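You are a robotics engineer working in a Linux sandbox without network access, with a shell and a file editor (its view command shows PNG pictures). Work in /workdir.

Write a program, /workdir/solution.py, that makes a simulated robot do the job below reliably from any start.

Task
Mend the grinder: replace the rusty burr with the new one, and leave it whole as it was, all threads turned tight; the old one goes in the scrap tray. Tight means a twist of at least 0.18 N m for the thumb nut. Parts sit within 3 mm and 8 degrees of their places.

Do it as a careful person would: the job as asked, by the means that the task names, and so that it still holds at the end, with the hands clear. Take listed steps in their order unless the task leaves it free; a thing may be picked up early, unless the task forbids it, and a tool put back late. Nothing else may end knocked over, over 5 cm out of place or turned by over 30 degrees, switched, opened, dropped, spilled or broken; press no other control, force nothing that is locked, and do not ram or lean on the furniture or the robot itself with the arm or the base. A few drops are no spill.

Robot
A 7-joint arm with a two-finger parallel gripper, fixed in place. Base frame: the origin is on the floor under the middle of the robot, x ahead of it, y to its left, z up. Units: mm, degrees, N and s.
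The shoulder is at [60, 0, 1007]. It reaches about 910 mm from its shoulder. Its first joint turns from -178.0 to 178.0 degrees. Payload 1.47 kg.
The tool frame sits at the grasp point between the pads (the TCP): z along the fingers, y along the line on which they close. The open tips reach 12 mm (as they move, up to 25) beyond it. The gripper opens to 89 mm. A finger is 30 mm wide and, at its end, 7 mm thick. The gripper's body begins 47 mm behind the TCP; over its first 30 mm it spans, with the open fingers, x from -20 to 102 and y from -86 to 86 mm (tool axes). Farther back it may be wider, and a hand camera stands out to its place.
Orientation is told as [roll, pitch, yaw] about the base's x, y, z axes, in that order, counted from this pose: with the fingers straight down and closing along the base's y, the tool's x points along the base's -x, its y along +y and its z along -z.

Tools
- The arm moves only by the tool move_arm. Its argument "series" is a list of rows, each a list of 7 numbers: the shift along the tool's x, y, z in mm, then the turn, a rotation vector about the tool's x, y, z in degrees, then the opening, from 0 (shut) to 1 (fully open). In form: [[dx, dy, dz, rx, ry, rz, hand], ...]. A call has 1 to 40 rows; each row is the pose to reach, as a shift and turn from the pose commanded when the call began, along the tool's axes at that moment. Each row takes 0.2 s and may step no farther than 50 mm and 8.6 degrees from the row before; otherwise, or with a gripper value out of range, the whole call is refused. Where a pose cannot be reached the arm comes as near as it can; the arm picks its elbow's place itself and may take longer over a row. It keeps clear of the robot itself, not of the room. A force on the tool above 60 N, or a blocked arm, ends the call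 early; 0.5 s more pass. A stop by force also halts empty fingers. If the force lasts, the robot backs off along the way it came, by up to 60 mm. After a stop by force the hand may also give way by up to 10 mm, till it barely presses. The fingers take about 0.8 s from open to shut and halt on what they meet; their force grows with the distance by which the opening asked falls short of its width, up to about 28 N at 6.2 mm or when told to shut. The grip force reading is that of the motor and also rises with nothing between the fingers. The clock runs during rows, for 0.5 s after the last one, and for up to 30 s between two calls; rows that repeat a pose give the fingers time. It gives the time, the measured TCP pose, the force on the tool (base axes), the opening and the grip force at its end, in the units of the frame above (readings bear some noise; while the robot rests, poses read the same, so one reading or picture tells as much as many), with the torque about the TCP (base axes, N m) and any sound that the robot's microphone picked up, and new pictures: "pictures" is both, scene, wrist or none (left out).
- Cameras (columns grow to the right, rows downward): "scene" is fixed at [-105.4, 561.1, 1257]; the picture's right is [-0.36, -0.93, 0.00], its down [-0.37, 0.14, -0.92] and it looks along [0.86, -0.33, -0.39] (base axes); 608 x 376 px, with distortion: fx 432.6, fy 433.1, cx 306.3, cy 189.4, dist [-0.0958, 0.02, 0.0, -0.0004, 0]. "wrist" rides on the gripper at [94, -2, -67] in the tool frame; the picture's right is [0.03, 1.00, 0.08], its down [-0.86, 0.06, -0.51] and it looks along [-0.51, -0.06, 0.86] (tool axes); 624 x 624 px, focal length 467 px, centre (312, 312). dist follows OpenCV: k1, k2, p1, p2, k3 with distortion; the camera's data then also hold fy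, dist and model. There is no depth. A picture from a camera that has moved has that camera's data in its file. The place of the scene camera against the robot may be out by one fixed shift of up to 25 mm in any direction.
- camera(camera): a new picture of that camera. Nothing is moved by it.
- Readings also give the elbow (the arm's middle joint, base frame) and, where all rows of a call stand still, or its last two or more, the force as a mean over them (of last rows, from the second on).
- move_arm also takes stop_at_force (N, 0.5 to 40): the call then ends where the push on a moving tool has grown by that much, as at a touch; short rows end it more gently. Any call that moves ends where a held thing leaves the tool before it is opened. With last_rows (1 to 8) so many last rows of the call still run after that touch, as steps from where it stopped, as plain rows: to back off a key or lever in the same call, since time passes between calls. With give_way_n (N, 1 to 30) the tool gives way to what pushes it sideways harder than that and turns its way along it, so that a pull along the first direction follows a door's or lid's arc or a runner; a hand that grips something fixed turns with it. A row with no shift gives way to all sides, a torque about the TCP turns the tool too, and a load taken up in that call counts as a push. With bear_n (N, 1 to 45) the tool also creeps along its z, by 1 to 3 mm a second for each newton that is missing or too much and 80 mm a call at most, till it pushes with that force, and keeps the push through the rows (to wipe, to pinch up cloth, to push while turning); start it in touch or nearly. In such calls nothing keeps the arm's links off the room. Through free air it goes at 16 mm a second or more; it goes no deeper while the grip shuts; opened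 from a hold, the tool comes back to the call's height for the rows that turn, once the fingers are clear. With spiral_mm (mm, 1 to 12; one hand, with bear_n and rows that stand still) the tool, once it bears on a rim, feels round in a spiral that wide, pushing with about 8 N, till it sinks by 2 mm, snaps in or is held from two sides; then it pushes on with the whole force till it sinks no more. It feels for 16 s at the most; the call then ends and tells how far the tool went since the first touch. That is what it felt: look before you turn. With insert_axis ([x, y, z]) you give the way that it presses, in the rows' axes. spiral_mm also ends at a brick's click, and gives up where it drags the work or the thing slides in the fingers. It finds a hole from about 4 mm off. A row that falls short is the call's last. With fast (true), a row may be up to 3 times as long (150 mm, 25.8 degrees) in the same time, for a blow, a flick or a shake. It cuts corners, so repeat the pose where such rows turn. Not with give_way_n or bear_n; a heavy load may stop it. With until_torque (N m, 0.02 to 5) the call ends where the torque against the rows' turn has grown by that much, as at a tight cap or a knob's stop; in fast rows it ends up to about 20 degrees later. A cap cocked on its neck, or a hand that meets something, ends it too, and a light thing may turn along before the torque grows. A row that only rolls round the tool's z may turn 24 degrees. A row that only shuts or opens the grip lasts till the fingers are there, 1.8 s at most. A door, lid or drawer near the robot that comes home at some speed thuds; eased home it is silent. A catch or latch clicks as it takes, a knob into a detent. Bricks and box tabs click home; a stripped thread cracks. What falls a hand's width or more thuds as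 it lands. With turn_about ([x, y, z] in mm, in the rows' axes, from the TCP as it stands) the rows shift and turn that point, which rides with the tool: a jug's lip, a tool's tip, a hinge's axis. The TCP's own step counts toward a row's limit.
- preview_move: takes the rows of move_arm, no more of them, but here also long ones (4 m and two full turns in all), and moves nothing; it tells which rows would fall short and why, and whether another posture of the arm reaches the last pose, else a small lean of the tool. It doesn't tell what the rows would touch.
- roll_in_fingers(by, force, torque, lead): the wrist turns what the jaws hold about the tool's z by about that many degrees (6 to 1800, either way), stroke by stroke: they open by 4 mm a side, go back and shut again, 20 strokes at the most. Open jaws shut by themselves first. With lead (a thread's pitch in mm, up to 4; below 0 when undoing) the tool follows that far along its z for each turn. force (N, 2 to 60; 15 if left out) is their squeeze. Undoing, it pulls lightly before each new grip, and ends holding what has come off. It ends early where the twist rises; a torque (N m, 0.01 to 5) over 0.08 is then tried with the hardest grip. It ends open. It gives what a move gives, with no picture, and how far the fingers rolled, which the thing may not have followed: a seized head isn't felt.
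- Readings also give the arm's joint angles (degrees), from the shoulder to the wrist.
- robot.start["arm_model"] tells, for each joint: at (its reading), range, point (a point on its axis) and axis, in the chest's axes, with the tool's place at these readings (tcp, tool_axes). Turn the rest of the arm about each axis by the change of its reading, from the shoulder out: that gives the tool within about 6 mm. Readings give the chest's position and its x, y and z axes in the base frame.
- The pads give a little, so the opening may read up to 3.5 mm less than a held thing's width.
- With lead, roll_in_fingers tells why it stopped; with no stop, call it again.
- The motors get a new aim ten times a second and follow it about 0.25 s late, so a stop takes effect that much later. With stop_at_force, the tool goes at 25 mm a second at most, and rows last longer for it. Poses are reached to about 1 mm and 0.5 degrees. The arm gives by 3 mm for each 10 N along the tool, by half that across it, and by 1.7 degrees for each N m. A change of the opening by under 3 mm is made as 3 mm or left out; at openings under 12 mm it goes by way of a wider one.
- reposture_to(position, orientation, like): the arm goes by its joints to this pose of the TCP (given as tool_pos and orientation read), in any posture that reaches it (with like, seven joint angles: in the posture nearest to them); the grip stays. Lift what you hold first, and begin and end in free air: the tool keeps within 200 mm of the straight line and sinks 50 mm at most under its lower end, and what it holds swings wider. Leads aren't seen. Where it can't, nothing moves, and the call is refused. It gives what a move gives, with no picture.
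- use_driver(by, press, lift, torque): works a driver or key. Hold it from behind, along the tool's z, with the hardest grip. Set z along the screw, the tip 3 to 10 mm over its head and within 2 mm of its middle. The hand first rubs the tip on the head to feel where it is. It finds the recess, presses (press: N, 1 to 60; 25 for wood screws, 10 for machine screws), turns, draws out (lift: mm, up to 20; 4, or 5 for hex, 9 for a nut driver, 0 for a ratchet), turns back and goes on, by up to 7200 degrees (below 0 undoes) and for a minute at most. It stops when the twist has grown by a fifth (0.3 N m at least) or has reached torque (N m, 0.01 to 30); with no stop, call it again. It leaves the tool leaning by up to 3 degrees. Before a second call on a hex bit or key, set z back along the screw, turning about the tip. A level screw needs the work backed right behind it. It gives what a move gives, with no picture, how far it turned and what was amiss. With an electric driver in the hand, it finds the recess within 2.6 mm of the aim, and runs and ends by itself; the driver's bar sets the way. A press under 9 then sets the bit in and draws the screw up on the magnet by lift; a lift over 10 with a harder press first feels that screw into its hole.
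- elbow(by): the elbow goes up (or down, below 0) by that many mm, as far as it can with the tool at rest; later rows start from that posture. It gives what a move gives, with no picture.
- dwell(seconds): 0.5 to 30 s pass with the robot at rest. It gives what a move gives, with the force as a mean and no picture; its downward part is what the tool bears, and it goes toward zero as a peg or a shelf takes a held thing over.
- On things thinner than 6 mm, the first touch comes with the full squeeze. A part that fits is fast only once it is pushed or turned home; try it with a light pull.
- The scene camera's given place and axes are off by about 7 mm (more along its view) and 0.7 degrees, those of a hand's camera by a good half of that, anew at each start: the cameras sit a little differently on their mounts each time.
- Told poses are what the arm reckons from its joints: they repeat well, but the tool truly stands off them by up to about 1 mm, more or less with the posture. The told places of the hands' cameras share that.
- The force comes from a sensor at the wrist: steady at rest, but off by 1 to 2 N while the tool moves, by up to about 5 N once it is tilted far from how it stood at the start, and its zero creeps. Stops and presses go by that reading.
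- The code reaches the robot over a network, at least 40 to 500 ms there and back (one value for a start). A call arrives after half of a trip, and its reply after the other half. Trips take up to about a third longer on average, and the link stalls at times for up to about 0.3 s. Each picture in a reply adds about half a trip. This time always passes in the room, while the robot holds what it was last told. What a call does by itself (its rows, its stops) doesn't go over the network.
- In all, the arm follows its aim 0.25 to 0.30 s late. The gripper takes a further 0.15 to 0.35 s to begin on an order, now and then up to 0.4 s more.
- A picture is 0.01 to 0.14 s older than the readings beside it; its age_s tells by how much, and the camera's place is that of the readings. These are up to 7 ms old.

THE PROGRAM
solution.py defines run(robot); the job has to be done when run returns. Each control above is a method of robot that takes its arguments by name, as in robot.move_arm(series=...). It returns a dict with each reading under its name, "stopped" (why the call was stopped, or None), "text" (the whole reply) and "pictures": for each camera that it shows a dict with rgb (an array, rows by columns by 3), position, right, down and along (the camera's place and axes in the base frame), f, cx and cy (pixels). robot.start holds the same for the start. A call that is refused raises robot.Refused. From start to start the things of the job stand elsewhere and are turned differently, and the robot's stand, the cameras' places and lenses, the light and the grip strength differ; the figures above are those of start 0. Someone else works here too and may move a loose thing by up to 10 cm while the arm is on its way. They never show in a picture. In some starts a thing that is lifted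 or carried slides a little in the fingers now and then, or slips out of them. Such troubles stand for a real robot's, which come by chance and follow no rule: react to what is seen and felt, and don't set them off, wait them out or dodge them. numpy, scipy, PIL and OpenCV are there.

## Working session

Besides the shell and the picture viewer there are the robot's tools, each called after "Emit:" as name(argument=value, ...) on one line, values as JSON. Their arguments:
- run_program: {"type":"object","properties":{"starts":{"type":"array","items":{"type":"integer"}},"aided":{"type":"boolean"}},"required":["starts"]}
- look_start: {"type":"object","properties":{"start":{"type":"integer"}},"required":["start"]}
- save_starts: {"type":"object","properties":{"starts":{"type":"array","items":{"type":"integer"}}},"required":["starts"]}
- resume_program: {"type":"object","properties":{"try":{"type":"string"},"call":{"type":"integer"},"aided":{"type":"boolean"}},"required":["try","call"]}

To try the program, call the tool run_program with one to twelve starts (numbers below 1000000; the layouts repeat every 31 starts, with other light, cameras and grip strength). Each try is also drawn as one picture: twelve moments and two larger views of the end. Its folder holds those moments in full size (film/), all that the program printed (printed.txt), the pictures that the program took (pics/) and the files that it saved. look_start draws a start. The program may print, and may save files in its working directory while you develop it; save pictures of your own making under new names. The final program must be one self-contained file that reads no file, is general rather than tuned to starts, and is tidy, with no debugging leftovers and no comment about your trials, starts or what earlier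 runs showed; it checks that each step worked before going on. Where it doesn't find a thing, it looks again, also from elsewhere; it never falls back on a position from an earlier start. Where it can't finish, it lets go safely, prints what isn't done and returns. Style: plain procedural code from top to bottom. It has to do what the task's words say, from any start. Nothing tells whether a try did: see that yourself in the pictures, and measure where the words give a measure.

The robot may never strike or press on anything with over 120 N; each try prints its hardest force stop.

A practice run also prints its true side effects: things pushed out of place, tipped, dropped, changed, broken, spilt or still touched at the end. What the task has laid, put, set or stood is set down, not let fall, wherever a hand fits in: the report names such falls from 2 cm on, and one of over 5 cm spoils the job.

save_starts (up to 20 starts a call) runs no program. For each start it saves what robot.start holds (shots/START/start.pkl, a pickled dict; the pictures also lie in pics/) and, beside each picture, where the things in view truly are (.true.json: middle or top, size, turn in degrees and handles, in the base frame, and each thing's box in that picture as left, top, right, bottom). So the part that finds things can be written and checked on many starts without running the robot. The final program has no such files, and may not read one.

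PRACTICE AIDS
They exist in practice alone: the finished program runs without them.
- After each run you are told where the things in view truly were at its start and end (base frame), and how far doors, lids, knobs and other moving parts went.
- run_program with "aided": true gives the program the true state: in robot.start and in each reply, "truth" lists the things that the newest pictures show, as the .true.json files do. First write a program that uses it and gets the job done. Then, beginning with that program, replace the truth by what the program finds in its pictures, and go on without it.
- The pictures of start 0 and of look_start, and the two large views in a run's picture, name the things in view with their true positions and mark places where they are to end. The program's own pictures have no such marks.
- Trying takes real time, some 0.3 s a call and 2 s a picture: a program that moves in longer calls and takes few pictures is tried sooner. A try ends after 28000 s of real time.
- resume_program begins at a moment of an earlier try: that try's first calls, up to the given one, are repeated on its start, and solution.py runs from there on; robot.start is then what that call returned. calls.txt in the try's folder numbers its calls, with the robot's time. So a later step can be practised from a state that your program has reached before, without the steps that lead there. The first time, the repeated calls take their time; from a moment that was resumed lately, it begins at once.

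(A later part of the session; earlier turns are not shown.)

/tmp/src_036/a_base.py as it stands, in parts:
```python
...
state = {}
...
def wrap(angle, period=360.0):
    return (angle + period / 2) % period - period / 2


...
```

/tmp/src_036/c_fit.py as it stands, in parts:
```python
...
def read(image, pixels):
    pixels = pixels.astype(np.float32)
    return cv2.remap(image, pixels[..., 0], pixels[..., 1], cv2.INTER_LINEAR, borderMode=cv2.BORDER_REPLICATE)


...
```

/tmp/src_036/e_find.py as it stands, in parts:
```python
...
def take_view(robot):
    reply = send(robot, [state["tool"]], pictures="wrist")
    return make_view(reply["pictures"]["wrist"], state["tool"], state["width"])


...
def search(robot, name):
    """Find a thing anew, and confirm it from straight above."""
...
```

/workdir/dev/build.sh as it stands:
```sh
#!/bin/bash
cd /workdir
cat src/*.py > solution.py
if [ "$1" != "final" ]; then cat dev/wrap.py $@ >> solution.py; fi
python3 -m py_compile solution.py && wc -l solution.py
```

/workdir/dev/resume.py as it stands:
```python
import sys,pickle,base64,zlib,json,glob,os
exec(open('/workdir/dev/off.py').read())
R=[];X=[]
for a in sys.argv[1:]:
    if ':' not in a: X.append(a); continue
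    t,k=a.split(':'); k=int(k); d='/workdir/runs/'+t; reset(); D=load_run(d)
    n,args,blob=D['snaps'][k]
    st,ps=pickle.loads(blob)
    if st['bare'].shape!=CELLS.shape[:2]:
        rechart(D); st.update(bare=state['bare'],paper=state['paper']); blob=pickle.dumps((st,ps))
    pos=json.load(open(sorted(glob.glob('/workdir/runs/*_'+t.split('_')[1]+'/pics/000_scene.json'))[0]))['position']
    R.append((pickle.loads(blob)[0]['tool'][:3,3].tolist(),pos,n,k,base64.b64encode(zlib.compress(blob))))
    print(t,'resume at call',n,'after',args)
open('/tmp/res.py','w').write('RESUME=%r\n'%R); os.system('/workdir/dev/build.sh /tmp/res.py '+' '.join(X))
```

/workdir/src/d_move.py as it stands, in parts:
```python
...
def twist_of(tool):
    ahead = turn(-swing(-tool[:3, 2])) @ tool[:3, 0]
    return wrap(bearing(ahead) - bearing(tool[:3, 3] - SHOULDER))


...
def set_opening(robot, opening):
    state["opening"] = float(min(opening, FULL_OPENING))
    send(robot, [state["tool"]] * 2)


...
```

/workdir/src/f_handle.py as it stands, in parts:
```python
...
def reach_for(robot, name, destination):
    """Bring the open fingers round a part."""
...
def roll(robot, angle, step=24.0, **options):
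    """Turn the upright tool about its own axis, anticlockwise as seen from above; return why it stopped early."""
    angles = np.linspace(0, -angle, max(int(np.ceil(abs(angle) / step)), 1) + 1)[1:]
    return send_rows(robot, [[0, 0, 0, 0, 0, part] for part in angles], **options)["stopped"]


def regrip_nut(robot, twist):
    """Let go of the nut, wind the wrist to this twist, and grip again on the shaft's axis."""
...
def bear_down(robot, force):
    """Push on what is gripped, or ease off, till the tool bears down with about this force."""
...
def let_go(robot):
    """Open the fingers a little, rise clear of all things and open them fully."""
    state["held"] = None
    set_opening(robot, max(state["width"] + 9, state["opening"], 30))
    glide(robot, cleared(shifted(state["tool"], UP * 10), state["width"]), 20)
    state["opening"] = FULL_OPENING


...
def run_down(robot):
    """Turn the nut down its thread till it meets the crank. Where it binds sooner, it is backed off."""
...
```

```bash
cd /workdir && cat runs/037_start34/printed.txt | head -40; for s in 31 33 34; do echo == $s; grep -n "until_torque': 0.3" runs/036_start$s/moves.txt | head -1 | cut -d: -f1 | (read n; sed -n "$((n-14)),$((n+40))p" runs/036_start$s/moves.txt | dev/c 170 | sed 's/J \[[^]]*\]//' | head -48); done
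```

```text
-4 True [-0.3, 6.0, 161.7] [0.11, -0.02, 0.03] TRUE [714.0, 296.0] z870.0 y-18.0 t1 TRUE [673.0, 305.0] z731.0 y-15.0 t0
-4 True [-0.3, 5.7, 161.4] [0.16, 0.03, 0.08] TRUE [714.0, 296.0] z870.0 y-18.0 t1 TRUE [673.0, 305.0] z731.0 y-15.0 t0
-4 True [-0.3, 5.5, 161.0] [0.13, -0.02, 0.02] TRUE [715.0, 296.0] z870.0 y-18.0 t0 TRUE [673.0, 305.0] z731.0 y-15.0 t0
-4 True [-0.2, 5.3, 160.5] [0.13, -0.03, 0.02] TRUE [715.0, 296.0] z870.0 y-18.0 t0 TRUE [673.0, 305.0] z731.0 y-15.0 t0
24 True [0.2, 5.4, 167.5] [0.13, -0.06, 0.01] TRUE [716.0, 300.0] z870.0 y-12.0 t0 TRUE [673.0, 305.0] z731.0 y-15.0 t0
4 True [0.2, 5.3, 168.3] [0.12, -0.07, 0.01] TRUE [716.0, 301.0] z870.0 y-12.0 t0 TRUE [673.0, 305.0] z731.0 y-15.0 t0
== 31
414   729 33 {'until_torque': 0.1} [599.5,432.8,929.8] [0.1,0.1,-15.8] F [0.6,0.9,1.7] T [-0.02,0.06,-0.07] w 25.5  stopped in row 3: the torque
415   731 2  [599.5,432.8,929.9] [0.1,0.1,-15.8] F [-0.7,-0.6,-1.7] T [0.04,-0.02,-0.02] w 25.5  
416   732 2  [599.5,432.8,929.9] [0.1,0.1,-15.7] F [-0.9,-0.6,-1.6] T [-0.05,0.06,0.0] w 25.5  
417   733 2  [599.5,432.8,929.9] [0.1,0.1,-15.7] F [-0.9,-0.4,0.2] T [-0.04,0.01,0.0] w 25.5  
418   736 2  [599.6,432.9,929.2] [0.1,0.1,-15.8] F [0.4,0.1,0.7] T [-0.01,0.07,0.01] w 36.0  
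419   736 1  [599.6,433.0,931.0] [0.1,0.2,-15.7] F [0.3,-0.2,0.2] T [0.03,0.06,0.01] w 36.0  
420   739 8 {'until_torque': 0.1} [599.6,432.5,932.0] [-0.2,0.1,164.0] F [0.2,0.0,0.7] T [-0.01,0.03,0.01] w 36.0  
421   740 1 pic [599.5,432.7,932.0] [-0.2,0.1,164.3] F [0.2,0.2,0.2] T [-0.03,0.04,0.01] w 36.0  
422   741 1  [599.5,432.8,929.1] [0.2,-0.4,164.3] F [0.1,0.2,0.4] T [-0.03,0.01,0.01] w 36.0  
423   742 1  [599.5,432.8,930.1] [-0.2,0.1,164.3] F [0.3,0.0,0.5] T [0.0,0.05,0.0] w 36.0  
424   743 2  [599.5,432.8,930.0] [-0.2,0.1,164.3] F [0.5,0.5,0.3] T [-0.03,0.06,-0.01] w 25.5  
425   744 2  [599.5,432.8,930.0] [-0.2,0.2,164.3] F [0.5,0.3,5.3] T [-0.13,0.17,-0.01] w 25.5  
426   745 2  [599.4,432.9,930.0] [-0.2,0.2,164.3] F [0.2,0.4,6.4] T [-0.18,0.14,-0.02] w 25.5  
427   746 2  [599.4,432.9,930.0] [-0.2,0.3,164.3] F [0.3,0.1,7.3] T [-0.19,0.18,-0.02] w 25.5  
428   751 14 {'until_torque': 0.3} [599.4,432.9,930.0] [-0.3,0.4,150.5] F [-0.8,-1.2,7.5] T [-0.18,0.19,0.2] w 25.5  
429   752 2  [599.4,432.9,930.0] [-0.3,0.4,150.3] F [-0.1,-0.6,3.8] T [-0.14,0.07,0.1] w 25.5  
430   753 2  [599.4,432.9,930.0] [-0.3,0.4,150.2] F [-0.3,-0.5,2.9] T [-0.12,0.01,0.07] w 25.5  
431   754 2  [599.4,432.9,930.0] [-0.3,0.4,150.2] F [0.0,-0.4,2.5] T [-0.04,-0.03,0.08] w 25.5  
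432   755 2  [599.4,432.9,930.0] [-0.3,0.4,150.1] F [-0.1,-0.4,0.9] T [-0.02,-0.01,0.06] w 25.5  
433   757 2  [599.4,433.1,930.6] [-0.2,-0.1,150.1] F [0.2,0.1,0.2] T [-0.01,0.03,0.01] w 36.0  
434   758 1  [599.3,432.7,932.4] [-0.2,-0.1,150.1] F [0.0,-0.2,0.1] T [0.02,0.0,0.01] w 36.0  
435   758 1 {'until_torque': 0.1} [599.2,432.9,932.6] [-0.2,-0.1,150.1] F [0.4,0.2,0.5] T [-0.04,0.06,0.01] w 36.0  
436   759 1 pic [599.2,432.9,932.7] [-0.2,-0.1,150.1] F [-0.1,0.0,0.3] T [-0.01,0.0,0.01] w 36.0  
437   760 1  [599.4,433.2,929.4] [0.2,0.5,150.1] F [0.3,-0.1,0.3] T [0.01,0.04,0.0] w 36.0  
438   761 1  [599.6,432.9,929.5] [-0.2,-0.1,150.1] F [0.3,0.2,0.5] T [-0.03,0.05,0.0] w 36.0  
439   763 2  [599.4,432.9,929.5] [-0.2,-0.1,150.1] F [-0.2,0.0,0.9] T [-0.09,0.02,0.0] w 25.5  
440   764 2  [599.4,432.9,929.5] [-0.2,-0.1,150.1] F [0.8,0.4,4.4] T [-0.11,0.12,-0.01] w 25.5  
441   765 2  [599.4,432.9,929.5] [-0.2,0.0,150.1] F [1.0,1.2,6.5] T [-0.26,0.14,-0.01] w 25.5  
442   766 2  [599.4,432.9,929.5] [-0.2,0.0,150.1] F [1.0,0.5,7.9] T [-0.24,0.2,-0.01] w 25.5  
443   772 14 {'until_torque': 0.3} [599.4,432.9,929.3] [-0.4,-0.1,136.9] F [-1.2,-1.2,7.5] T [-0.19,0.1,0.22] w 25.5  
444   773 2  [599.4,432.8,929.3] [-0.4,-0.1,136.7] F [-1.9,-2.1,4.2] T [0.0,-0.04,0.13] w 25.5  
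445   774 2  [599.5,432.8,929.3] [-0.4,-0.2,136.6] F [-2.6,-2.3,1.8] T [0.07,-0.12,0.08] w 25.5  
446   775 2  [599.5,432.8,929.3] [-0.4,-0.2,136.5] F [-2.4,-2.1,1.0] T [0.12,-0.14,0.06] w 25.5  
447   776 2  [599.5,432.8,929.3] [-0.4,-0.3,136.5] F [-2.7,-2.2,0.8] T [0.15,-0.15,0.05] w 25.5  
448   777 2  [599.5,432.9,929.3] [-0.2,-0.2,136.2] F [0.3,0.0,0.5] T [-0.01,0.05,0.01] w 36.4  
449   778 1  [599.8,432.7,931.3] [-0.2,-0.2,136.2] F [0.1,0.1,0.5] T [-0.02,0.01,0.01] w 36.4  
450   779 1 {'until_torque': 0.1} [599.7,432.7,931.3] [-0.2,-0.2,136.2] F [0.3,0.2,0.4] T [-0.03,0.05,0.0] w 36.4  
451   780 1 pic [599.7,432.7,931.3] [-0.2,-0.2,136.2] F [-0.1,0.0,0.4] T [-0.01,-0.01,0.0] w 36.4  
452   781 1  [599.5,433.0,930.6] [0.2,0.0,136.9] F [0.3,0.3,0.4] T [-0.05,0.05,0.01] w 36.4  
453   782 1  [599.8,432.9,928.6] [-0.2,-0.2,136.3] F [0.3,-0.2,0.4] T [0.02,0.04,0.0] w 36.4  
454   782 1  [599.9,433.1,929.7] [0.2,0.0,136.3] F [0.2,0.0,0.4] T [0.0,0.03,0.01] w 36.4  
455   784 2  [599.7,433.0,929.7] [0.3,-0.1,136.3] F [-0.9,-1.1,0.6] T [0.01,0.05,0.0] w 25.5  
456   785 2  [599.7,433.0,929.7] [0.3,-0.1,136.3] F [-2.8,-3.2,4.6] T [-0.06,0.11,0.01] w 25.5  
457   786 2  [599.7,433.0,929.7] [0.3,0.0,136.3] F [-2.1,-2.7,6.4] T [-0.1,0.18,-0.01] w 25.5  
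458   787 2  [599.7,433.0,929.7] [0.3,0.0,136.3] F [-1.4,-2.4,8.1] T [-0.16,0.24,-0.01] w 25.2  
459   790 14 {'until_torque': 0.3} [600.4,432.0,929.7] [0.0,0.4,128.0] F [-0.3,0.3,0.7] T [-0.03,0.07,-0.09] w 24.5  stopped in row 10: the torqu
460   792 2  [600.4,432.0,929.7] [0.0,0.4,128.3] F [0.4,0.1,0.2] T [-0.03,0.06,0.0] w 33.6  
461   793 3  [600.8,432.3,962.7] [-0.5,0.2,128.3] F [0.5,0.0,0.1] T [0.01,0.07,0.01] w 33.6  
== 33
390   687 1  [544.4,457.8,907.7] [-0.1,-0.3,-4.9] F [0.6,-1.1,0.0] T [0.16,0.13,0.02] w 34.3  
391   688 1  [544.8,458.2,908.5] [0.0,0.2,-4.4] F [0.6,-0.4,-0.2] T [0.07,0.12,0.02] w 34.0  
392   690 2  [545.0,458.1,908.8] [0.0,0.2,-4.5] F [0.6,-0.5,0.2] T [0.08,0.11,0.03] w 24.1  
393   691 2  [545.0,458.1,908.8] [0.0,0.2,-4.5] F [0.5,-0.5,2.0] T [0.05,0.14,0.02] w 24.1  
394   697 33 {'until_torque': 0.1} [544.2,458.1,908.0] [0.0,-0.4,131.1] F [0.1,-0.4,0.6] T [0.05,0.07,-0.03] w 23.5  stopped in row 29: the torque 
395   699 2  [544.2,458.1,908.0] [0.0,-0.4,131.1] F [0.4,-0.3,0.0] T [0.05,0.09,0.02] w 34.7  
396   700 1  [544.5,458.2,910.2] [0.0,-0.4,131.1] F [0.7,-0.6,-0.2] T [0.09,0.13,0.02] w 34.7  
397   702 8 {'until_torque': 0.1} [544.3,458.8,909.3] [-0.1,0.3,-49.0] F [0.4,-0.6,0.0] T [0.09,0.08,0.02] w 34.7  
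398   703 1 pic [544.4,458.8,910.3] [-0.1,0.3,-48.9] F [0.4,-0.4,0.2] T [0.07,0.1,0.02] w 34.7  
399   704 1  [544.7,458.5,907.9] [-0.1,0.3,-48.9] F [0.7,-0.7,0.2] T [0.11,0.13,0.02] w 34.7  
400   705 2  [544.8,458.0,907.7] [-0.2,0.2,-48.9] F [-1.3,-2.2,0.2] T [0.04,0.14,0.04] w 23.5  
401   706 2  [544.6,457.9,907.5] [-0.1,0.2,-48.8] F [-1.3,-2.5,5.0] T [-0.01,0.22,0.07] w 23.5  
402   707 2  [544.7,458.0,907.5] [-0.1,0.3,-48.9] F [-1.6,-2.8,6.2] T [0.0,0.24,0.06] w 23.5  
403   708 2  [544.7,457.9,907.5] [0.0,0.3,-48.9] F [-2.9,-4.0,8.8] T [-0.06,0.23,0.08] w 23.5  
404   711 14 {'until_torque': 0.3} [544.6,457.9,907.0] [0.2,0.3,-62.6] F [-2.6,-4.5,7.1] T [-0.06,0.16,0.19] w 23.5  
405   712 2  [544.6,457.9,907.0] [0.1,0.3,-62.8] F [-1.0,-2.8,3.0] T [0.0,0.15,0.12] w 23.5  
406   713 2  [544.6,457.9,907.0] [0.1,0.4,-62.9] F [-0.7,-2.5,2.5] T [0.06,0.15,0.08] w 23.5  
407   714 2  [544.6,457.9,907.0] [0.0,0.4,-62.9] F [0.1,-1.3,1.8] T [0.03,0.12,0.07] w 23.5  
408   715 2  [544.6,457.9,907.0] [0.0,0.4,-62.9] F [0.5,-0.8,2.3] T [0.07,0.1,0.07] w 23.5  
409   716 2  [544.6,457.9,907.0] [0.0,0.4,-62.9] F [0.8,-0.5,0.6] T [0.1,0.1,0.07] w 23.5  
410   718 2  [544.6,458.0,907.1] [0.0,0.4,-62.9] F [0.7,-0.3,0.1] T [0.05,0.13,0.02] w 34.3  
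411   718 1  [544.6,457.8,909.6] [0.0,0.4,-62.9] F [0.5,-0.4,0.0] T [0.07,0.11,0.01] w 34.3  
412   719 1 {'until_torque': 0.1} [544.6,457.7,909.3] [0.0,0.4,-62.9] F [0.6,-0.3,0.2] T [0.05,0.12,0.01] w 34.3  
413   720 1 pic [544.6,457.7,909.3] [0.0,0.4,-62.9] F [0.6,-0.7,-0.1] T [0.11,0.12,0.01] w 34.3  
414   721 1  [544.8,458.6,908.2] [0.0,-0.4,-62.9] F [0.6,-0.5,0.0] T [0.07,0.12,0.01] w 34.3  
415   723 2  [544.3,458.6,908.6] [0.1,-0.4,-62.8] F [-1.5,-1.9,0.5] T [0.06,0.09,0.04] w 23.5  
416   724 2  [544.3,458.6,908.6] [0.1,-0.4,-62.8] F [-0.7,-1.5,3.8] T [-0.05,0.21,0.06] w 23.5  
417   725 2  [544.3,458.6,908.6] [0.1,-0.3,-62.8] F [-2.1,-3.1,7.7] T [-0.07,0.28,0.07] w 23.5  
418   730 14 {'until_torque': 0.3} [544.4,458.6,908.5] [0.2,-0.1,-76.4] F [-2.9,-4.2,7.9] T [-0.05,0.14,0.22] w 23.5  
419   731 2  [544.4,458.6,908.5] [0.2,-0.1,-76.6] F [-1.4,-2.1,2.8] T [-0.03,0.05,0.12] w 23.5  
420   732 2  [544.4,458.6,908.5] [0.2,-0.1,-76.7] F [-1.0,-1.4,2.0] T [0.01,-0.01,0.1] w 23.5  
421   733 2  [544.4,458.7,908.5] [0.1,-0.1,-76.7] F [0.2,-0.5,0.9] T [0.06,-0.02,0.09] w 23.5  
422   734 2  [544.4,458.7,908.4] [0.1,-0.1,-76.7] F [0.6,-0.2,0.0] T [0.04,0.12,0.02] w 34.7  
423   735 1  [544.5,458.5,909.5] [0.1,-0.2,-76.7] F [0.4,-0.4,-0.3] T [0.07,0.08,0.01] w 34.7  
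424   736 1 {'until_torque': 0.1} [544.4,458.6,910.3] [0.2,-0.1,-76.7] F [0.7,-0.4,0.0] T [0.06,0.13,0.01] w 34.7  
425   737 1 pic [544.4,458.5,910.2] [0.1,-0.1,-76.7] F [0.8,-0.4,0.0] T [0.07,0.16,0.01] w 34.7  
426   738 1  [544.5,458.6,907.8] [0.2,-0.1,-76.7] F [0.6,-0.3,0.0] T [0.06,0.11,0.02] w 34.7  
427   739 2  [544.4,458.5,907.8] [0.1,-0.1,-76.7] F [0.5,-0.5,0.1] T [0.05,0.15,0.04] w 23.5  
428   740 2  [544.5,458.5,907.8] [0.2,-0.1,-76.6] F [-0.9,-2.1,5.2] T [-0.01,0.24,0.06] w 23.5  
429   741 2  [544.5,458.5,907.8] [0.2,-0.1,-76.6] F [-1.7,-2.8,6.6] T [-0.02,0.21,0.08] w 23.5  
430   742 2  [544.5,458.5,907.8] [0.3,-0.1,-76.6] F [-2.4,-3.5,7.8] T [-0.02,0.21,0.08] w 23.5  
431   747 14 {'until_torque': 0.3} [544.7,458.7,907.0] [0.3,0.1,-90.4] F [-2.8,-3.2,8.2] T [0.01,0.18,0.22] w 24.1  
432   748 2  [544.7,458.7,907.0] [0.3,0.1,-90.6] F [-0.3,-1.1,2.9] T [0.08,0.19,0.13] w 24.1  
433   749 2  [544.7,458.7,907.0] [0.2,0.1,-90.6] F [-0.2,-0.8,2.2] T [0.11,0.12,0.12] w 24.1  
434   750 2  [544.7,458.7,907.0] [0.2,0.1,-90.6] F [0.5,0.0,0.9] T [0.08,0.09,0.11] w 24.1  
435   751 2  [544.7,458.8,907.0] [0.1,-0.4,-91.1] F [0.7,-0.2,0.1] T [0.04,0.14,0.01] w 34.7  
436   752 1  [544.6,459.0,909.1] [0.1,-0.4,-91.1] F [0.6,-0.3,-0.3] T [0.06,0.12,0.0] w 34.7  
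437   753 1 {'until_torque': 0.1} [544.7,459.0,909.0] [0.1,-0.4,-90.6] F [0.6,-0.4,-0.2] T [0.07,0.12,0.01] w 34.7  
== 34
446   833 2  [675.4,308.0,908.8] [0.1,0.5,-21.2] F [-3.5,-1.4,2.5] T [0.1,-0.01,0.01] w 23.6  
447   838 33 {'until_torque': 0.1} [675.4,308.0,908.5] [-0.3,0.1,177.5] F [0.2,-0.2,1.7] T [0.11,-0.06,-0.08] w 23.2  stopped in row 21: the torque
448   840 2  [675.4,308.0,908.5] [-0.3,0.1,177.8] F [-0.2,-0.9,-1.5] T [0.21,-0.1,-0.01] w 23.2  
449   841 2  [675.4,308.0,908.5] [-0.3,0.1,177.8] F [-1.7,-1.4,0.8] T [0.16,-0.06,0.0] w 23.2  
450   844 2  [675.4,308.0,908.3] [-0.3,0.1,177.8] F [-0.4,-0.7,1.0] T [0.12,-0.04,0.01] w 35.2  
451   844 1  [675.1,308.2,910.5] [-0.3,0.1,177.8] F [-0.4,-0.7,0.8] T [0.12,-0.03,0.01] w 35.2  
452   846 1 {'until_torque': 0.1} [675.1,308.2,910.3] [-0.3,0.1,177.8] F [-0.4,-0.7,0.7] T [0.12,-0.04,0.01] w 35.2  
453   846 1 pic [675.1,308.2,910.4] [-0.3,0.1,177.8] F [-0.5,-0.7,0.7] T [0.12,-0.05,0.01] w 35.2  
454   848 1  [674.2,307.4,905.9] [0.1,-0.1,177.8] F [-0.4,-0.7,1.1] T [0.11,-0.02,0.0] w 35.2  
455   849 1  [674.6,308.8,906.3] [0.1,-0.1,177.8] F [-0.4,-0.7,1.0] T [0.11,-0.02,0.0] w 35.2  
456   850 1  [674.6,308.7,905.8] [-0.3,0.1,177.8] F [-0.4,-0.7,0.9] T [0.11,-0.02,0.0] w 35.2  
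457   851 2  [674.5,308.1,906.0] [-0.3,0.1,177.8] F [-0.8,-2.3,1.1] T [0.07,0.0,0.03] w 23.2  
458   852 2  [674.5,308.1,906.0] [-0.2,0.2,177.8] F [-0.9,-1.8,4.7] T [-0.06,0.05,0.03] w 23.2  
459   854 2  [674.5,308.2,906.0] [-0.1,0.2,177.8] F [-1.7,-2.3,7.1] T [-0.05,0.12,0.02] w 23.2  
460   858 14 {'until_torque': 0.3} [674.4,308.3,905.9] [-0.1,0.3,164.3] F [-1.2,-2.2,6.8] T [-0.01,0.15,0.13] w 23.2  
461   859 2  [674.4,308.4,905.9] [0.0,0.3,164.1] F [-0.8,-1.9,4.6] T [-0.03,0.08,0.06] w 23.2  
462   860 2  [674.4,308.4,905.9] [0.0,0.3,164.1] F [0.2,-1.0,3.1] T [0.02,-0.01,0.04] w 23.2  
463   861 2  [674.4,308.4,905.9] [-0.1,0.3,164.1] F [0.2,-0.7,1.7] T [0.07,-0.05,0.05] w 23.2  
464   862 2  [674.4,308.3,905.9] [-0.1,0.3,164.1] F [-0.1,-0.7,-0.9] T [0.1,-0.05,0.05] w 22.8  
465   864 2  [674.4,308.3,907.1] [-0.1,0.3,163.8] F [-0.3,-0.6,1.0] T [0.1,0.0,0.01] w 35.2  
466   865 1  [674.4,308.2,909.0] [-0.1,0.3,163.8] F [-0.3,-0.6,1.0] T [0.11,-0.01,0.01] w 35.2  
467   866 1 {'until_torque': 0.1} [674.4,308.3,908.9] [-0.1,0.3,163.8] F [-0.3,-0.6,1.0] T [0.11,-0.01,0.01] w 35.2  
468   867 1 pic [674.4,308.3,908.9] [-0.1,0.3,163.8] F [-0.3,-0.7,0.9] T [0.11,-0.01,0.01] w 35.2  
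469   868 1  [674.1,307.2,906.8] [-0.2,-0.2,164.3] F [-0.3,-0.5,0.9] T [0.09,-0.04,0.02] w 35.2  
470   869 1  [674.1,309.0,905.8] [-0.1,0.3,164.3] F [-0.3,-0.5,1.3] T [0.1,0.01,0.0] w 35.2  
471   870 1  [674.0,308.2,906.2] [0.3,-0.3,163.8] F [-0.4,-0.7,0.9] T [0.11,-0.01,0.01] w 35.2  
472   872 2  [674.2,308.6,906.3] [0.2,-0.3,163.8] F [0.6,0.7,0.9] T [0.14,-0.04,0.04] w 22.8  
473   873 2  [674.2,308.6,906.3] [0.2,-0.3,163.9] F [-1.3,-0.4,4.9] T [0.06,0.05,0.04] w 22.8  
474   874 2  [674.2,308.6,906.3] [0.2,-0.2,163.9] F [-2.2,-0.8,7.3] T [0.03,0.09,0.04] w 22.8  
475   879 14 {'until_torque': 0.3} [674.3,308.5,906.1] [0.1,0.1,150.6] F [1.7,2.1,6.7] T [-0.01,0.15,0.16] w 22.8  
476   880 2  [674.3,308.5,906.1] [0.1,0.1,150.4] F [2.5,2.6,3.1] T [0.04,0.05,0.08] w 22.8  
477   881 2  [674.2,308.4,906.1] [0.1,0.1,150.4] F [2.3,2.5,2.1] T [0.08,-0.01,0.06] w 22.8  
478   882 2  [674.2,308.4,906.1] [0.0,0.1,150.4] F [2.3,2.5,1.0] T [0.11,-0.06,0.07] w 22.8  
479   884 2  [674.2,308.4,906.1] [0.0,0.1,150.4] F [2.2,2.4,0.9] T [0.11,-0.05,0.07] w 22.8  
480   885 2  [674.6,307.9,906.7] [0.0,-0.4,149.9] F [-0.4,-0.7,0.8] T [0.12,-0.05,0.0] w 35.2  
481   886 1  [674.3,308.1,908.8] [0.0,-0.4,149.9] F [-0.5,-0.7,0.9] T [0.12,-0.04,0.01] w 35.2  
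482   887 1 {'until_torque': 0.1} [674.3,308.2,908.8] [0.0,-0.4,150.4] F [-0.4,-0.6,0.9] T [0.09,-0.03,0.01] w 35.2  
483   888 1 pic [674.3,308.2,908.8] [0.0,-0.4,150.4] F [-0.4,-0.5,0.8] T [0.08,-0.03,0.01] w 35.2  
484   889 1  [674.3,307.3,905.9] [0.0,0.1,150.4] F [-0.5,-0.6,1.0] T [0.09,-0.03,0.0] w 35.2  
485   890 1  [674.2,307.5,905.9] [0.0,0.1,150.4] F [-0.5,-0.5,1.0] T [0.08,-0.03,0.01] w 35.2  
486   892 2  [674.5,308.3,905.9] [0.0,0.1,150.4] F [-1.0,-0.8,0.9] T [0.1,-0.03,0.01] w 22.8  
487   893 2  [674.4,308.3,905.9] [0.0,0.1,150.4] F [-1.4,-0.9,4.8] T [0.02,0.06,0.03] w 22.8  
488   894 2  [674.4,308.3,905.8] [0.0,0.2,150.4] F [-2.4,-1.5,7.3] T [0.03,0.1,0.02] w 22.8  
489   900 14 {'until_torque': 0.3} [674.6,308.6,905.8] [0.2,0.3,136.8] F [-1.7,-1.2,6.8] T [-0.01,0.14,0.21] w 22.8  
490   901 2  [674.6,308.6,905.8] [0.2,0.3,136.6] F [-0.8,-0.8,3.5] T [0.05,0.05,0.12] w 22.8  
491   902 2  [674.5,308.5,905.8] [0.1,0.3,136.6] F [1.8,1.2,1.9] T [0.06,0.01,0.1] w 22.8  
492   903 2  [674.5,308.5,905.8] [0.1,0.3,136.5] F [-0.5,-0.5,1.0] T [0.08,-0.07,0.12] w 22.8  
493   905 2  [674.5,308.6,905.8] [0.1,0.3,136.5] F [-1.0,-0.8,0.3] T [0.09,-0.07,0.1] w 22.8  
```

```bash
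cd /workdir && cat > /tmp/exp.py <<'EOF'
def experiment(robot):
    reach_for(robot, "thumb nut", "shaft")
    run_down(robot)
    def tr():
        take_view(robot); t=_C['truth']
        return 'nut y%s crank y%s gr y%s'%(t['thumb nut']['yaw'],t['crank']['yaw'],t['coffee grinder']['yaw'])
    for k in range(4):
        regrip_nut(robot, wrap(twist_of(state["tool"]), 180))
        bear_down(robot, 9)
        out=[]
        print('start',tr(),'w',state['width'],'Tz',state['reply']['ft_torque'][2])
        for j in range(6):
            roll(robot,-3,1.5); out.append((state['reply']['ft_torque'][2],state['width']))
        print(out,tr())
        if out[-1][0]>0.3: break
    out=[]
    for j in range(6):
        roll(robot,2,1); out.append((state['reply']['ft_torque'][2],tr()[:11]))
    print('back',out)
    let_go(robot)
EOF
python3 dev/resume.py 036_start34:8 036_start33:8 036_start31:8 /tmp/exp.py
```

```text
1507 solution.py
036_start34 resume at call 322 after ['thumb nut', 'shaft']
036_start33 resume at call 320 after ['thumb nut', 'shaft']
036_start31 resume at call 309 after ['thumb nut', 'shaft']
```

Emit:
resume_program(try="036_start34", call=322, aided=true)

```text
start 34: the program ran to its end; ended at 910 s after 187 calls; force stops 0; side effects: the hand isn't clear of mill nut; picture: runs/038_start34/film.png
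truly, at the start (base frame, mm): coffee grinder middle [673.0, 305.0, 812.0], turned -15.0 degrees; new burr middle [537.0, 425.0, 743.0], turned 33.0 degrees; hopper middle [674.0, 308.0, 838.0], turned -15.0 degrees; crank middle [716.0, 297.0, 886.0], turned -15.0 degrees; thumb nut middle [674.0, 308.0, 892.0], turned 28.0 degrees; mill scrap top [768.0, 113.0, 734.0], turned -59.0 degrees
truly, at the end (base frame, mm): coffee grinder middle [674.0, 306.0, 812.0], turned -15.0 degrees; new burr middle [674.0, 309.0, 819.0], turned 31.0 degrees; hopper middle [675.0, 309.0, 838.0], turned -15.0 degrees; crank middle [715.0, 296.0, 889.0], turned -19.0 degrees; thumb nut middle [675.0, 309.0, 890.0], turned 14.0 degrees; rusty burr middle [769.0, 111.0, 747.0], turned -32.0 degrees; mill scrap top [768.0, 113.0, 734.0], turned -59.0 degrees; scrap tray middle [768.0, 113.0, 743.0], turned -59.0 degrees; leaflet middle [887.0, 524.0, 869.0], turned -46.0 degrees
start nut y60.0 crank y-17.0 gr y-15.0 w 23.2 Tz 0.08
[(0.11, 23.2), (0.11, 23.2), (0.13, 23.2), (0.16, 23.2), (0.18, 23.2), (0.16, 23.2)] nut y42.0 crank y-19.0 gr y-15.0
start nut y42.0 crank y-19.0 gr y-15.0 w 23.2 Tz 0.05
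[(0.17, 23.2), (0.17, 23.2), (0.21, 23.2), (0.22, 23.2), (0.19, 23.2), (0.2, 23.2)] nut y24.0 crank y-21.0 gr y-15.0
start nut y24.0 crank y-20.0 gr y-15.0 w 23.2 Tz 0.08
[(0.23, 23.2), (0.28, 23.2), (0.29, 23.2), (0.28, 23.2), (0.33, 23.2), (0.33, 23.2)] nut y7.0 crank y-22.0 gr y-15.0
back [(-0.1, 'nut y7.0 cr'), (-0.15, 'nut y8.0 cr'), (-0.27, 'nut y9.0 cr'), (-0.27, 'nut y11.0 c'), (-0.32, 'nut y12.0 c'), (-0.22, 'nut y14.0 c')]
```

Emit:
resume_program(try="036_start33", call=320, aided=true)

```text
start 33: the program ran to its end; ended at 767 s after 143 calls; force stops 0; side effects: the hand isn't clear of mill nut; picture: runs/039_start33/film.png
truly, at the start (base frame, mm): coffee grinder middle [539.0, 457.0, 812.0], turned -96.0 degrees; new burr middle [310.0, 608.0, 743.0], turned -106.0 degrees; hopper middle [542.0, 456.0, 838.0], turned -96.0 degrees; crank middle [538.0, 414.0, 888.0], turned -96.0 degrees; thumb nut middle [542.0, 456.0, 890.0], turned 64.0 degrees; mill scrap top [694.0, 240.0, 735.0], turned -30.0 degrees
truly, at the end (base frame, mm): coffee grinder middle [540.0, 459.0, 812.0], turned -96.0 degrees; new burr middle [544.0, 459.0, 819.0], turned -127.0 degrees; hopper middle [544.0, 458.0, 838.0], turned -97.0 degrees; crank middle [537.0, 417.0, 889.0], turned -99.0 degrees; thumb nut middle [544.0, 459.0, 890.0], turned 73.0 degrees; rusty burr middle [694.0, 240.0, 747.0], turned 5.0 degrees; mill scrap top [695.0, 241.0, 735.0], turned -30.0 degrees; leaflet middle [630.0, 727.0, 860.0], turned -49.0 degrees; scrap tray middle [695.0, 241.0, 743.0], turned -30.0 degrees
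start nut y118.0 crank y-98.0 gr y-96.0 w 22.8 Tz 0.05
[(0.15, 22.8), (0.14, 22.8), (0.15, 22.8), (0.15, 22.8), (0.18, 22.8), (0.2, 22.8)] nut y100.0 crank y-99.0 gr y-96.0
start nut y100.0 crank y-99.0 gr y-96.0 w 23.1 Tz 0.05
[(0.18, 23.1), (0.2, 23.1), (0.23, 23.1), (0.23, 23.1), (0.23, 23.1), (0.24, 23.1)] nut y83.0 crank y-100.0 gr y-96.0
start nut y83.0 crank y-100.0 gr y-96.0 w 23.1 Tz 0.04
[(0.25, 23.1), (0.29, 23.1), (0.32, 23.1), (0.27, 23.1), (0.36, 23.1), (0.38, 23.1)] nut y65.0 crank y-102.0 gr y-96.0
back [(-0.13, 'nut y66.0 c'), (-0.17, 'nut y66.0 c'), (-0.19, 'nut y68.0 c'), (-0.24, 'nut y69.0 c'), (-0.22, 'nut y71.0 c'), (-0.23, 'nut y73.0 c')]
```

```bash
cd /workdir && cat > dev/t13.py <<'EOF'
import sys,re,glob
for d in sorted(glob.glob('/workdir/runs/%s_*'%sys.argv[1])):
    ev=[]
    M=open(d+'/moves.txt').read().split('\n')
    L=open(d+'/log.txt').read().split('\n')
    t0=[int(l.split()[0]) for l in L if '> tighten' in l]
    if not t0: continue
    first=None
    for l in M:
        if not l or int(l.split()[0])<t0[0]: continue
        n=int(l.split()[0]); T=re.search(r'T \[([^]]*)\]',l).group(1).split(',')[2]; w=re.search(r' w (\S+)',l).group(1)
        if 'until_torque' in l and ("0.1}" not in l or 'the torque' in l):
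            m=re.search(r'row (\d+)',l)
            ev.append((n,'[%s%s w%s]'%('stop%s'%m.group(1) if m else '',T,w))); first=first or n
    for l in L:
        if l and 'track thumb nut' in l and first and int(l.split()[0])>first and 'TRUE' in l:
            ev.append((int(l.split()[0]),re.search(r'TRUE.* (y\S+)',l).group(1)[:-2]))
    print(d[-7:],' '.join(e for _,e in sorted(ev)))
EOF
python3 dev/t13.py 036; python3 dev/t13.py 025
```

```text
start31 [stop3 -0.07 w25.5] y-95 [ 0.2 w25.5] y-108 [ 0.22 w25.5] y-119 [stop10 -0.09 w24.5] y-121
start32 [stop10 -0.02 w25.1] y117 [ 0.24 w25.1] y103 [stop9 -0.12 w25.1] y96
start33 [stop29 -0.03 w23.5] y116 [ 0.19 w23.5] y102 [ 0.22 w23.5] y88 [ 0.22 w24.1] y76 [ 0.16 w24.5] y75 [ 0.06 w24.1] y74 [stop11 -0.12 w22.8] y75
start34 [stop21 -0.08 w23.2] y67 [ 0.13 w23.2] y53 [ 0.16 w22.8] y39 [ 0.21 w22.8] y25 [stop9 0.0 w22.8] y18
start35 [stop29 0.05 w25.6] y-176 [ 0.2 w25.6] y170 [ 0.26 w25.6] y156 [stop3 -0.17 w25.6] y156
start36 [stop29 -0.08 w24.0] y-29 [ 0.16 w24.0] y-42 [ 0.17 w23.3] y-50 [ 0.25 w22.8] y-60 [stop4 -0.03 w22.8] y-63
start37 [stop33 -0.06 w26.4] y158 [ 0.14 w25.1] y153 [ 0.22 w25.1] y141 [stop7 -0.2 w25.1] y136
start38 [stop25 -0.16 w25.2] y51 [stop13 -0.04 w25.2] y40
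start39 [stop29 -0.09 w24.4] y138 [ 0.13 w23.7] y128 [ 0.22 w23.7] y114 [stop12 -0.21 w23.7] y105
start40 [stop6 -0.12 w23.1] y62 [ 0.21 w23.1] y48 [stop6 -0.21 w23.1] y45
start41 [stop2 -0.08 w26.4] y-109 [ 0.24 w26.4] y-123 [stop4 -0.01 w26.4] y-125
start42 [stop27 -0.12 w23.2] y40 [ 0.22 w23.2] y27 [stop8 -0.19 w23.2] y21
start13 [stop5 -0.08 w23.9] y-40 [ 0.22 w23.9] y-54 [stop11 -0.14 w23.9] y-62
start16 [stop25 -0.07 w24.0] y-16 [ 0.15 w24.0] y-24 [ 0.18 w22.4] y-25 [ 0.21 w22.4] y-37 [ 0.26 w22.4] y-50 [stop3 -0.11 w22.4] y-51
start24 [stop17 -0.08 w23.7] y-3 [ 0.19 w23.7] y-17 [stop14 -0.21 w23.7] y-29
start25 [stop5 -0.05 w26.1] y-98 [ 0.21 w26.1] y-112 [stop13 -0.13 w26.1] y-123
start26 [stop12 -0.12 w24.0] y130 [ 0.18 w24.3] y116 [ 0.27 w24.3] y103 [stop3 -0.26 w24.0] y102
start27 [stop27 -0.06 w23.5] y-36 [ 0.14 w22.8] y-41 [ 0.2 w22.5] y-54 [stop14 -0.02 w22.5] y-67
start28 [stop18 -0.11 w23.6] y-131 [ 0.18 w23.6] y-145 [ 0.25 w23.6] y-159 [stop12 -0.09 w23.2] y-170
start29 [stop33 0.0 w24.8] y104 [ 0.2 w24.8] y90 [stop14 -0.16 w24.8] y79
_start3 [stop19 -0.1 w23.2] y-44 [ 0.15 w23.2] y-57 [stop13 -0.01 w23.2] y-69
start30 [stop25 -0.12 w25.7] y-155 [ 0.18 w25.7] y-169 [stop12 -0.21 w25.7] y-178
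_start9 [stop7 -0.02 w23.6] y-160 [ 0.2 w23.2] y-174 [ 0.25 w23.2] y172 [stop5 -0.01 w23.2] y168
```

```bash
cd /workdir && cat > /tmp/exp.py <<'EOF'
def experiment(robot):
    reach_for(robot, "thumb nut", "shaft")
    run_down(robot)
    def tr():
        take_view(robot); t=_C['truth']
        return 'nut y%s crank y%s gr y%s'%(t['thumb nut']['yaw'],t['crank']['yaw'],t['coffee grinder']['yaw'])
    regrip_nut(robot, -20); roll(robot, 60, 6)
    for k in range(12):
        if k%4==0: regrip_nut(robot, wrap(twist_of(state["tool"]), 180))
        bear_down(robot, (3,20)[k%2])
        out=[]
        for j in range(4):
            roll(robot,-2.5,1.25); out.append(state['reply']['ft_torque'][2])
        print(state['reply']['contact_force'],out,state['width'],tr())
        if np.mean(out)>0.36: break
    let_go(robot); print(tr())
EOF
python3 dev/resume.py 036_start34:8 036_start33:8 036_start31:8 036_start38:8 /tmp/exp.py
```

```text
1503 solution.py
036_start34 resume at call 322 after ['thumb nut', 'shaft']
036_start33 resume at call 320 after ['thumb nut', 'shaft']
036_start31 resume at call 309 after ['thumb nut', 'shaft']
036_start38 resume at call 326 after ['thumb nut', 'shaft']
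```

Emit:
resume_program(try="036_start34", call=322, aided=true)

```text
start 34: the program ran to its end; ended at 988 s after 244 calls; force stops 0; side effects: none; picture: runs/040_start34/film.png
truly, at the start (base frame, mm): coffee grinder middle [673.0, 305.0, 812.0], turned -15.0 degrees; new burr middle [537.0, 425.0, 743.0], turned 33.0 degrees; hopper middle [674.0, 308.0, 838.0], turned -15.0 degrees; crank middle [716.0, 297.0, 886.0], turned -15.0 degrees; thumb nut middle [674.0, 308.0, 892.0], turned 28.0 degrees; mill scrap top [768.0, 113.0, 734.0], turned -59.0 degrees
truly, at the end (base frame, mm): coffee grinder middle [674.0, 306.0, 812.0], turned -15.0 degrees; new burr middle [675.0, 310.0, 819.0], turned 31.0 degrees; hopper middle [675.0, 309.0, 838.0], turned -16.0 degrees; crank middle [714.0, 293.0, 889.0], turned -22.0 degrees; thumb nut middle [675.0, 310.0, 890.0], turned 17.0 degrees; rusty burr middle [769.0, 111.0, 747.0], turned -32.0 degrees; mill scrap top [768.0, 113.0, 734.0], turned -59.0 degrees; scrap tray middle [768.0, 113.0, 743.0], turned -59.0 degrees; leaflet middle [887.0, 524.0, 869.0], turned -46.0 degrees
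[-0.2, -0.1, 3.4] [0.02, 0.03, 0.03, 0.01] 24.4 nut y105.0 crank y-16.0 gr y-15.0
[-4.4, -1.0, 14.0] [0.02, 0.02, -0.01, -0.01] 24.4 nut y97.0 crank y-16.0 gr y-15.0
[2.3, 1.8, 4.1] [0.03, 0.02, 0.03, 0.04] 24.4 nut y87.0 crank y-16.0 gr y-15.0
[-4.7, -1.7, 16.2] [0.0, 0.04, 0.05, 0.06] 23.6 nut y86.0 crank y-16.0 gr y-15.0
[-0.1, -1.1, 3.6] [0.02, -0.02, 0.05, 0.05] 23.2 nut y82.0 crank y-16.0 gr y-15.0
[-5.6, -3.6, 16.3] [0.06, 0.06, 0.07, 0.07] 22.8 nut y74.0 crank y-17.0 gr y-15.0
[-0.5, -0.4, 3.9] [0.07, 0.11, 0.08, 0.1] 22.8 nut y64.0 crank y-17.0 gr y-15.0
[-5.6, -2.8, 17.3] [0.1, 0.1, 0.12, 0.11] 22.8 nut y54.0 crank y-18.0 gr y-15.0
[-0.3, -0.5, 3.6] [0.13, 0.16, 0.13, 0.16] 22.8 nut y44.0 crank y-19.0 gr y-15.0
[-7.1, -3.8, 17.2] [0.15, 0.19, 0.18, 0.17] 22.8 nut y36.0 crank y-20.0 gr y-15.0
[3.4, -0.2, 4.1] [0.18, 0.21, 0.23, 0.23] 22.8 nut y26.0 crank y-22.0 gr y-15.0
[-4.1, -3.3, 16.2] [0.22, 0.3, 0.27, 0.26] 23.2 nut y17.0 crank y-23.0 gr y-15.0
nut y17.0 crank y-22.0 gr y-15.0
```

```bash
cd /workdir && for s in 31 32 33 34 35 36 37 38 39 40 41 42; do echo $s $(grep "track crank" runs/036_start$s/log.txt | tail -1 | cut -c12-) $(grep "track grinder" runs/036_start$s/log.txt | tail -1 | grep -o "y[-0-9.]* t" ) $(grep -o "s[01]\.[0-9]*" runs/036_start$s/log.txt | tail -1); done
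cat > /tmp/exp.py <<'EOF'
def experiment(robot):
    reach_for(robot, "thumb nut", "shaft")
    run_down(robot)
    def tr():
        take_view(robot); t=_C['truth']
        return 'nut y%s crank y%s gr y%s'%(t['thumb nut']['yaw'],t['crank']['yaw'],t['coffee grinder']['yaw'])
    regrip_nut(robot, wrap(twist_of(state["tool"]), 180))
    bear_down(robot, 9)
    for k in range(12):
        roll(robot,-8,4); T=state['reply']['ft_torque'][2]
        print(T,state['width'])
        if T>0.3: break
    set_opening(robot,36); print(tr())
    robot.dwell(seconds=30); print(tr())
    set_opening(robot,0); bear_down(robot, 9)
    for k in range(5):
        roll(robot,3,3); print(state['reply']['ft_torque'][2],tr())
    let_go(robot); print(tr())
EOF
python3 dev/resume.py 036_start34:8 036_start33:8 036_start31:8 036_start38:8 /tmp/exp.py
```

```text
31 track crank True q0.77 (599.5 432.8 890.2 y-76.3 t0.8) TRUE [610.0, 389.0] z890.0 y-76.0 t0 y17.4 t y-72.0 t s1.011
32 track crank True q0.78 (548.3 243.2 897.5 y-92.6 t0.3) TRUE [546.0, 196.0] z897.0 y-93.0 t0 y-0.9 t y-91.0 t s1.043
33 track crank True q0.61 (545.0 458.8 869.5 y-101.7 t3.1) TRUE [536.0, 418.0] z869.0 y-101.0 t0 y-6.6 t y-96.0 t s0.946
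34 track crank True q0.75 (675.2 307.8 868.8 y-22.0 t2.1) TRUE [714.0, 294.0] z869.0 y-21.0 t0 y-16.0 t y-15.0 t s0.953
35 track crank True q0.80 (479.6 378.9 882.0 y-56.4 t0.2) TRUE [503.0, 342.0] z881.0 y-56.0 t0 y36.5 t y-53.0 t s0.986
36 track crank True q0.78 (446.5 569.5 883.9 y-137.3 t0.9) TRUE [416.0, 541.0] z882.0 y-137.0 t0 y46.6 t y-133.0 t s0.943
37 track crank True q0.81 (597.1 365.1 899.9 y-45.0 t0.5) TRUE [630.0, 333.0] z900.0 y-44.0 t0 y45.7 t y-44.0 t s1.045
38 track crank True q0.82 (500.3 338.3 890.4 y-42.1 t0.2) TRUE [534.0, 307.0] z890.0 y-42.0 t0 y49.1 t y-41.0 t s1.036
39 track crank True q0.79 (552.5 344.1 882.6 y-130.6 t0.3) TRUE [525.0, 312.0] z883.0 y-130.0 t0 y50.4 t y-130.0 t s0.985
40 track crank True q0.83 (603.3 388.4 873.0 y-58.6 t0.2) TRUE [626.0, 353.0] z873.0 y-58.0 t0 y31.8 t y-58.0 t s0.961
41 track crank True q0.76 (586.4 355.4 896.2 y-115.5 t0.9) TRUE [567.0, 315.0] z895.0 y-115.0 t0 y66.3 t y-114.0 t s1.008
42 track crank True q0.80 (431.0 344.0 877.0 y-49.6 t0.3) TRUE [459.0, 312.0] z876.0 y-50.0 t0 y40.7 t y-49.0 t s0.979
1505 solution.py
036_start34 resume at call 322 after ['thumb nut', 'shaft']
036_start33 resume at call 320 after ['thumb nut', 'shaft']
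036_start31 resume at call 309 after ['thumb nut', 'shaft']
036_start38 resume at call 326 after ['thumb nut', 'shaft']
```

Emit:
resume_program(try="036_start34", call=322, aided=true)

```text
start 34: the program ran to its end; ended at 920 s after 167 calls; force stops 0; side effects: none; picture: runs/041_start34/film.png
truly, at the start (base frame, mm): coffee grinder middle [673.0, 305.0, 812.0], turned -15.0 degrees; new burr middle [537.0, 425.0, 743.0], turned 33.0 degrees; hopper middle [674.0, 308.0, 838.0], turned -15.0 degrees; crank middle [716.0, 297.0, 886.0], turned -15.0 degrees; thumb nut middle [674.0, 308.0, 892.0], turned 28.0 degrees; mill scrap top [768.0, 113.0, 734.0], turned -59.0 degrees
truly, at the end (base frame, mm): coffee grinder middle [673.0, 305.0, 812.0], turned -15.0 degrees; new burr middle [674.0, 309.0, 819.0], turned 31.0 degrees; hopper middle [674.0, 309.0, 838.0], turned -15.0 degrees; crank middle [715.0, 297.0, 889.0], turned -17.0 degrees; thumb nut middle [674.0, 309.0, 890.0], turned 21.0 degrees; rusty burr middle [769.0, 111.0, 747.0], turned -32.0 degrees; mill scrap top [768.0, 113.0, 734.0], turned -59.0 degrees; scrap tray middle [768.0, 113.0, 743.0], turned -59.0 degrees; leaflet middle [887.0, 524.0, 869.0], turned -46.0 degrees
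0.12 24.0
0.15 24.0
0.17 24.0
0.22 24.0
0.27 24.0
0.27 24.0
0.19 24.4
0.15 24.4
0.05 24.0
0.07 23.2
0.4 22.8
nut y9.0 crank y-20.0 gr y-15.0
nut y9.0 crank y-20.0 gr y-15.0
-0.3 nut y9.0 crank y-19.0 gr y-15.0
-0.32 nut y12.0 crank y-19.0 gr y-15.0
-0.25 nut y15.0 crank y-18.0 gr y-15.0
-0.19 nut y18.0 crank y-18.0 gr y-15.0
-0.18 nut y21.0 crank y-17.0 gr y-15.0
nut y21.0 crank y-17.0 gr y-15.0
```

```bash
cd /workdir && for d in runs/036_* runs/025_*; do echo ${d: -7} $(grep "track crank" $d/log.txt | grep TRUE | awk '{print $(NF-1)$NF"/"$(NF-7)}' | tail -3 | sed 's/\.0t/t/g') G $(grep "track grinder" $d/log.txt | grep TRUE | awk '{print $(NF-1)}' | uniq | tail -3) $(grep -o "s[01]\.[0-9]*" $d/log.txt | tail -1); done
```

```text
start31 y-67t0/y-66.8 y-73t7/y-72.9 y-76t0/y-76.3 G y-73.0 y-72.0 s1.011
start32 y-96t0/y-96.2 y-91t6/y-90.6 y-93t0/y-92.6 G y-91.0 s1.043
start33 y-49t0/y-49.2 y-96t6/y-96.6 y-101t0/y-101.7 G y-96.0 s0.946
start34 y-15t4/y-15.9 y-21t0/y-16.1 y-21t0/y-22.0 G y-15.0 s0.953
start35 y-51t0/y-51.0 y-52t5/y-52.3 y-56t0/y-56.4 G y-52.0 y-53.0 s0.986
start36 y-125t0/y-124.8 y-133t6/y-133.5 y-137t0/y-137.3 G y-133.0 s0.943
start37 y-38t0/y-38.8 y-44t7/y-44.3 y-44t0/y-45.0 G y-44.0 s1.045
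start38 y-49t0/y-48.6 y-41t6/y-40.7 y-42t0/y-42.1 G y-41.0 s1.036
start39 y-126t0/y-126.3 y-129t6/y-129.8 y-130t0/y-130.6 G y-130.0 y-129.0 y-130.0 s0.985
start40 y-52t0/y-52.5 y-58t5/y-58.3 y-58t0/y-58.6 G y-58.0 s0.961
start41 y-98t0/y-97.9 y-114t4/y-113.6 y-115t0/y-115.5 G y-114.0 s1.008
start42 y-43t0/y-43.1 y-49t7/y-49.5 y-50t0/y-49.6 G y-49.0 s0.979
start13 y42t0/y41.8 y-61t6/y-60.9 y-64t0/y-63.3 G y-61.0 y-62.0 s0.993
start16 y-6t0/y-6.5 y-22t5/y-22.7 y-27t0/y-24.8 G y-22.0 s0.928
start19 y-40t7/y-40.0 y-17t0/y-16.7 G y-40.0 s0.969
start24 y19t0/y18.3 y-74t6/y-74.2 y-74t0/y-74.4 G y-70.0 y-73.0 y-74.0 s0.975
start25 y78t0/y78.4 y23t5/y23.6 y21t0/y20.9 G y23.0 s1.044
start26 y-20t0/y-20.3 y-28t6/y-27.9 y-30t0/y-29.5 G y-28.0 s0.992
start27 y177t0/y177.3 y-7t4/y-7.3 y-10t0/y-9.6 G y-7.0 s0.934
start28 y7t0/y7.0 y-61t6/y-61.0 y-62t0/y-62.1 G y-61.0 s0.960
start29 y-54t0/y-53.7 y-20t6/y-20.4 y-22t0/y-21.8 G y-20.0 s1.021
_start3 y-55t0/y-55.6 y-15t5/y-15.1 y-18t0/y-18.1 G y-15.0 s0.948
start30 y-32t0/y-31.4 y-36t5/y-35.6 y-38t0/y-38.0 G y-36.0 s0.976
_start9 y8t0/y8.4 y-58t5/y-57.7 y-61t0/y-61.3 G y-58.0 s0.958
```

```bash
cd /workdir && cat > /tmp/exp.py <<'EOF'
def experiment(robot):
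    reach_for(robot, "thumb nut", "shaft")
    run_down(robot)
    def tr():
        take_view(robot); t=_C['truth']
        return 'nut y%s crank y%s gr y%s'%(t['thumb nut']['yaw'],t['crank']['yaw'],t['coffee grinder']['yaw'])
    regrip_nut(robot, wrap(twist_of(state["tool"]), 180))
    bear_down(robot, 9)
    for k in range(14):
        roll(robot,-6,3); T=state['reply']['ft_torque'][2]
        print(T,state['width'],end=' | ')
        if T>0.3: break
    print(tr())
    for back,step in ((20,4),(20,10),(40,4),(40,20),(70,10)):
        roll(robot,back,step); a=state['reply']['ft_torque'][2],tr()
        roll(robot,-back,step); print(back,step,a,state['reply']['ft_torque'][2],state['width'],tr())
    let_go(robot); print(tr())
EOF
python3 dev/resume.py 036_start34:8 036_start33:8 036_start31:8 036_start38:8 /tmp/exp.py
```

```text
1504 solution.py
036_start34 resume at call 322 after ['thumb nut', 'shaft']
036_start33 resume at call 320 after ['thumb nut', 'shaft']
036_start31 resume at call 309 after ['thumb nut', 'shaft']
036_start38 resume at call 326 after ['thumb nut', 'shaft']
```

Emit:
resume_program(try="036_start34", call=322, aided=true)

```text
start 34: the program ran to its end; ended at 894 s after 166 calls; force stops 0; side effects: none; picture: runs/042_start34/film.png
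truly, at the start (base frame, mm): coffee grinder middle [673.0, 305.0, 812.0], turned -15.0 degrees; new burr middle [537.0, 425.0, 743.0], turned 33.0 degrees; hopper middle [674.0, 308.0, 838.0], turned -15.0 degrees; crank middle [716.0, 297.0, 886.0], turned -15.0 degrees; thumb nut middle [674.0, 308.0, 892.0], turned 28.0 degrees; mill scrap top [768.0, 113.0, 734.0], turned -59.0 degrees
truly, at the end (base frame, mm): coffee grinder middle [674.0, 306.0, 812.0], turned -15.0 degrees; new burr middle [674.0, 309.0, 819.0], turned 31.0 degrees; hopper middle [675.0, 309.0, 838.0], turned -16.0 degrees; crank middle [714.0, 295.0, 889.0], turned -20.0 degrees; thumb nut middle [675.0, 309.0, 890.0], turned 8.0 degrees; rusty burr middle [769.0, 111.0, 747.0], turned -32.0 degrees; mill scrap top [768.0, 113.0, 734.0], turned -59.0 degrees; scrap tray middle [768.0, 113.0, 743.0], turned -59.0 degrees; leaflet middle [887.0, 524.0, 869.0], turned -46.0 degrees
0.11 23.2 | 0.12 23.2 | 0.18 23.2 | 0.15 23.2 | 0.19 23.2 | 0.2 23.2 | 0.23 23.2 | 0.27 23.2 | 0.37 23.2 | nut y10.0 crank y-20.0 gr y-15.0
20 4 (-0.17, 'nut y27.0 crank y-19.0 gr y-15.0') 0.31 22.8 nut y9.0 crank y-20.0 gr y-15.0
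20 10 (-0.2, 'nut y27.0 crank y-19.0 gr y-15.0') 0.35 22.8 nut y8.0 crank y-20.0 gr y-15.0
40 4 (-0.1, 'nut y46.0 crank y-19.0 gr y-15.0') 0.33 22.8 nut y9.0 crank y-20.0 gr y-15.0
40 20 (-0.12, 'nut y47.0 crank y-19.0 gr y-15.0') 0.34 22.8 nut y9.0 crank y-20.0 gr y-15.0
70 10 (0.04, 'nut y78.0 crank y-19.0 gr y-15.0') 0.34 22.8 nut y8.0 crank y-20.0 gr y-15.0
nut y8.0 crank y-20.0 gr y-15.0
```

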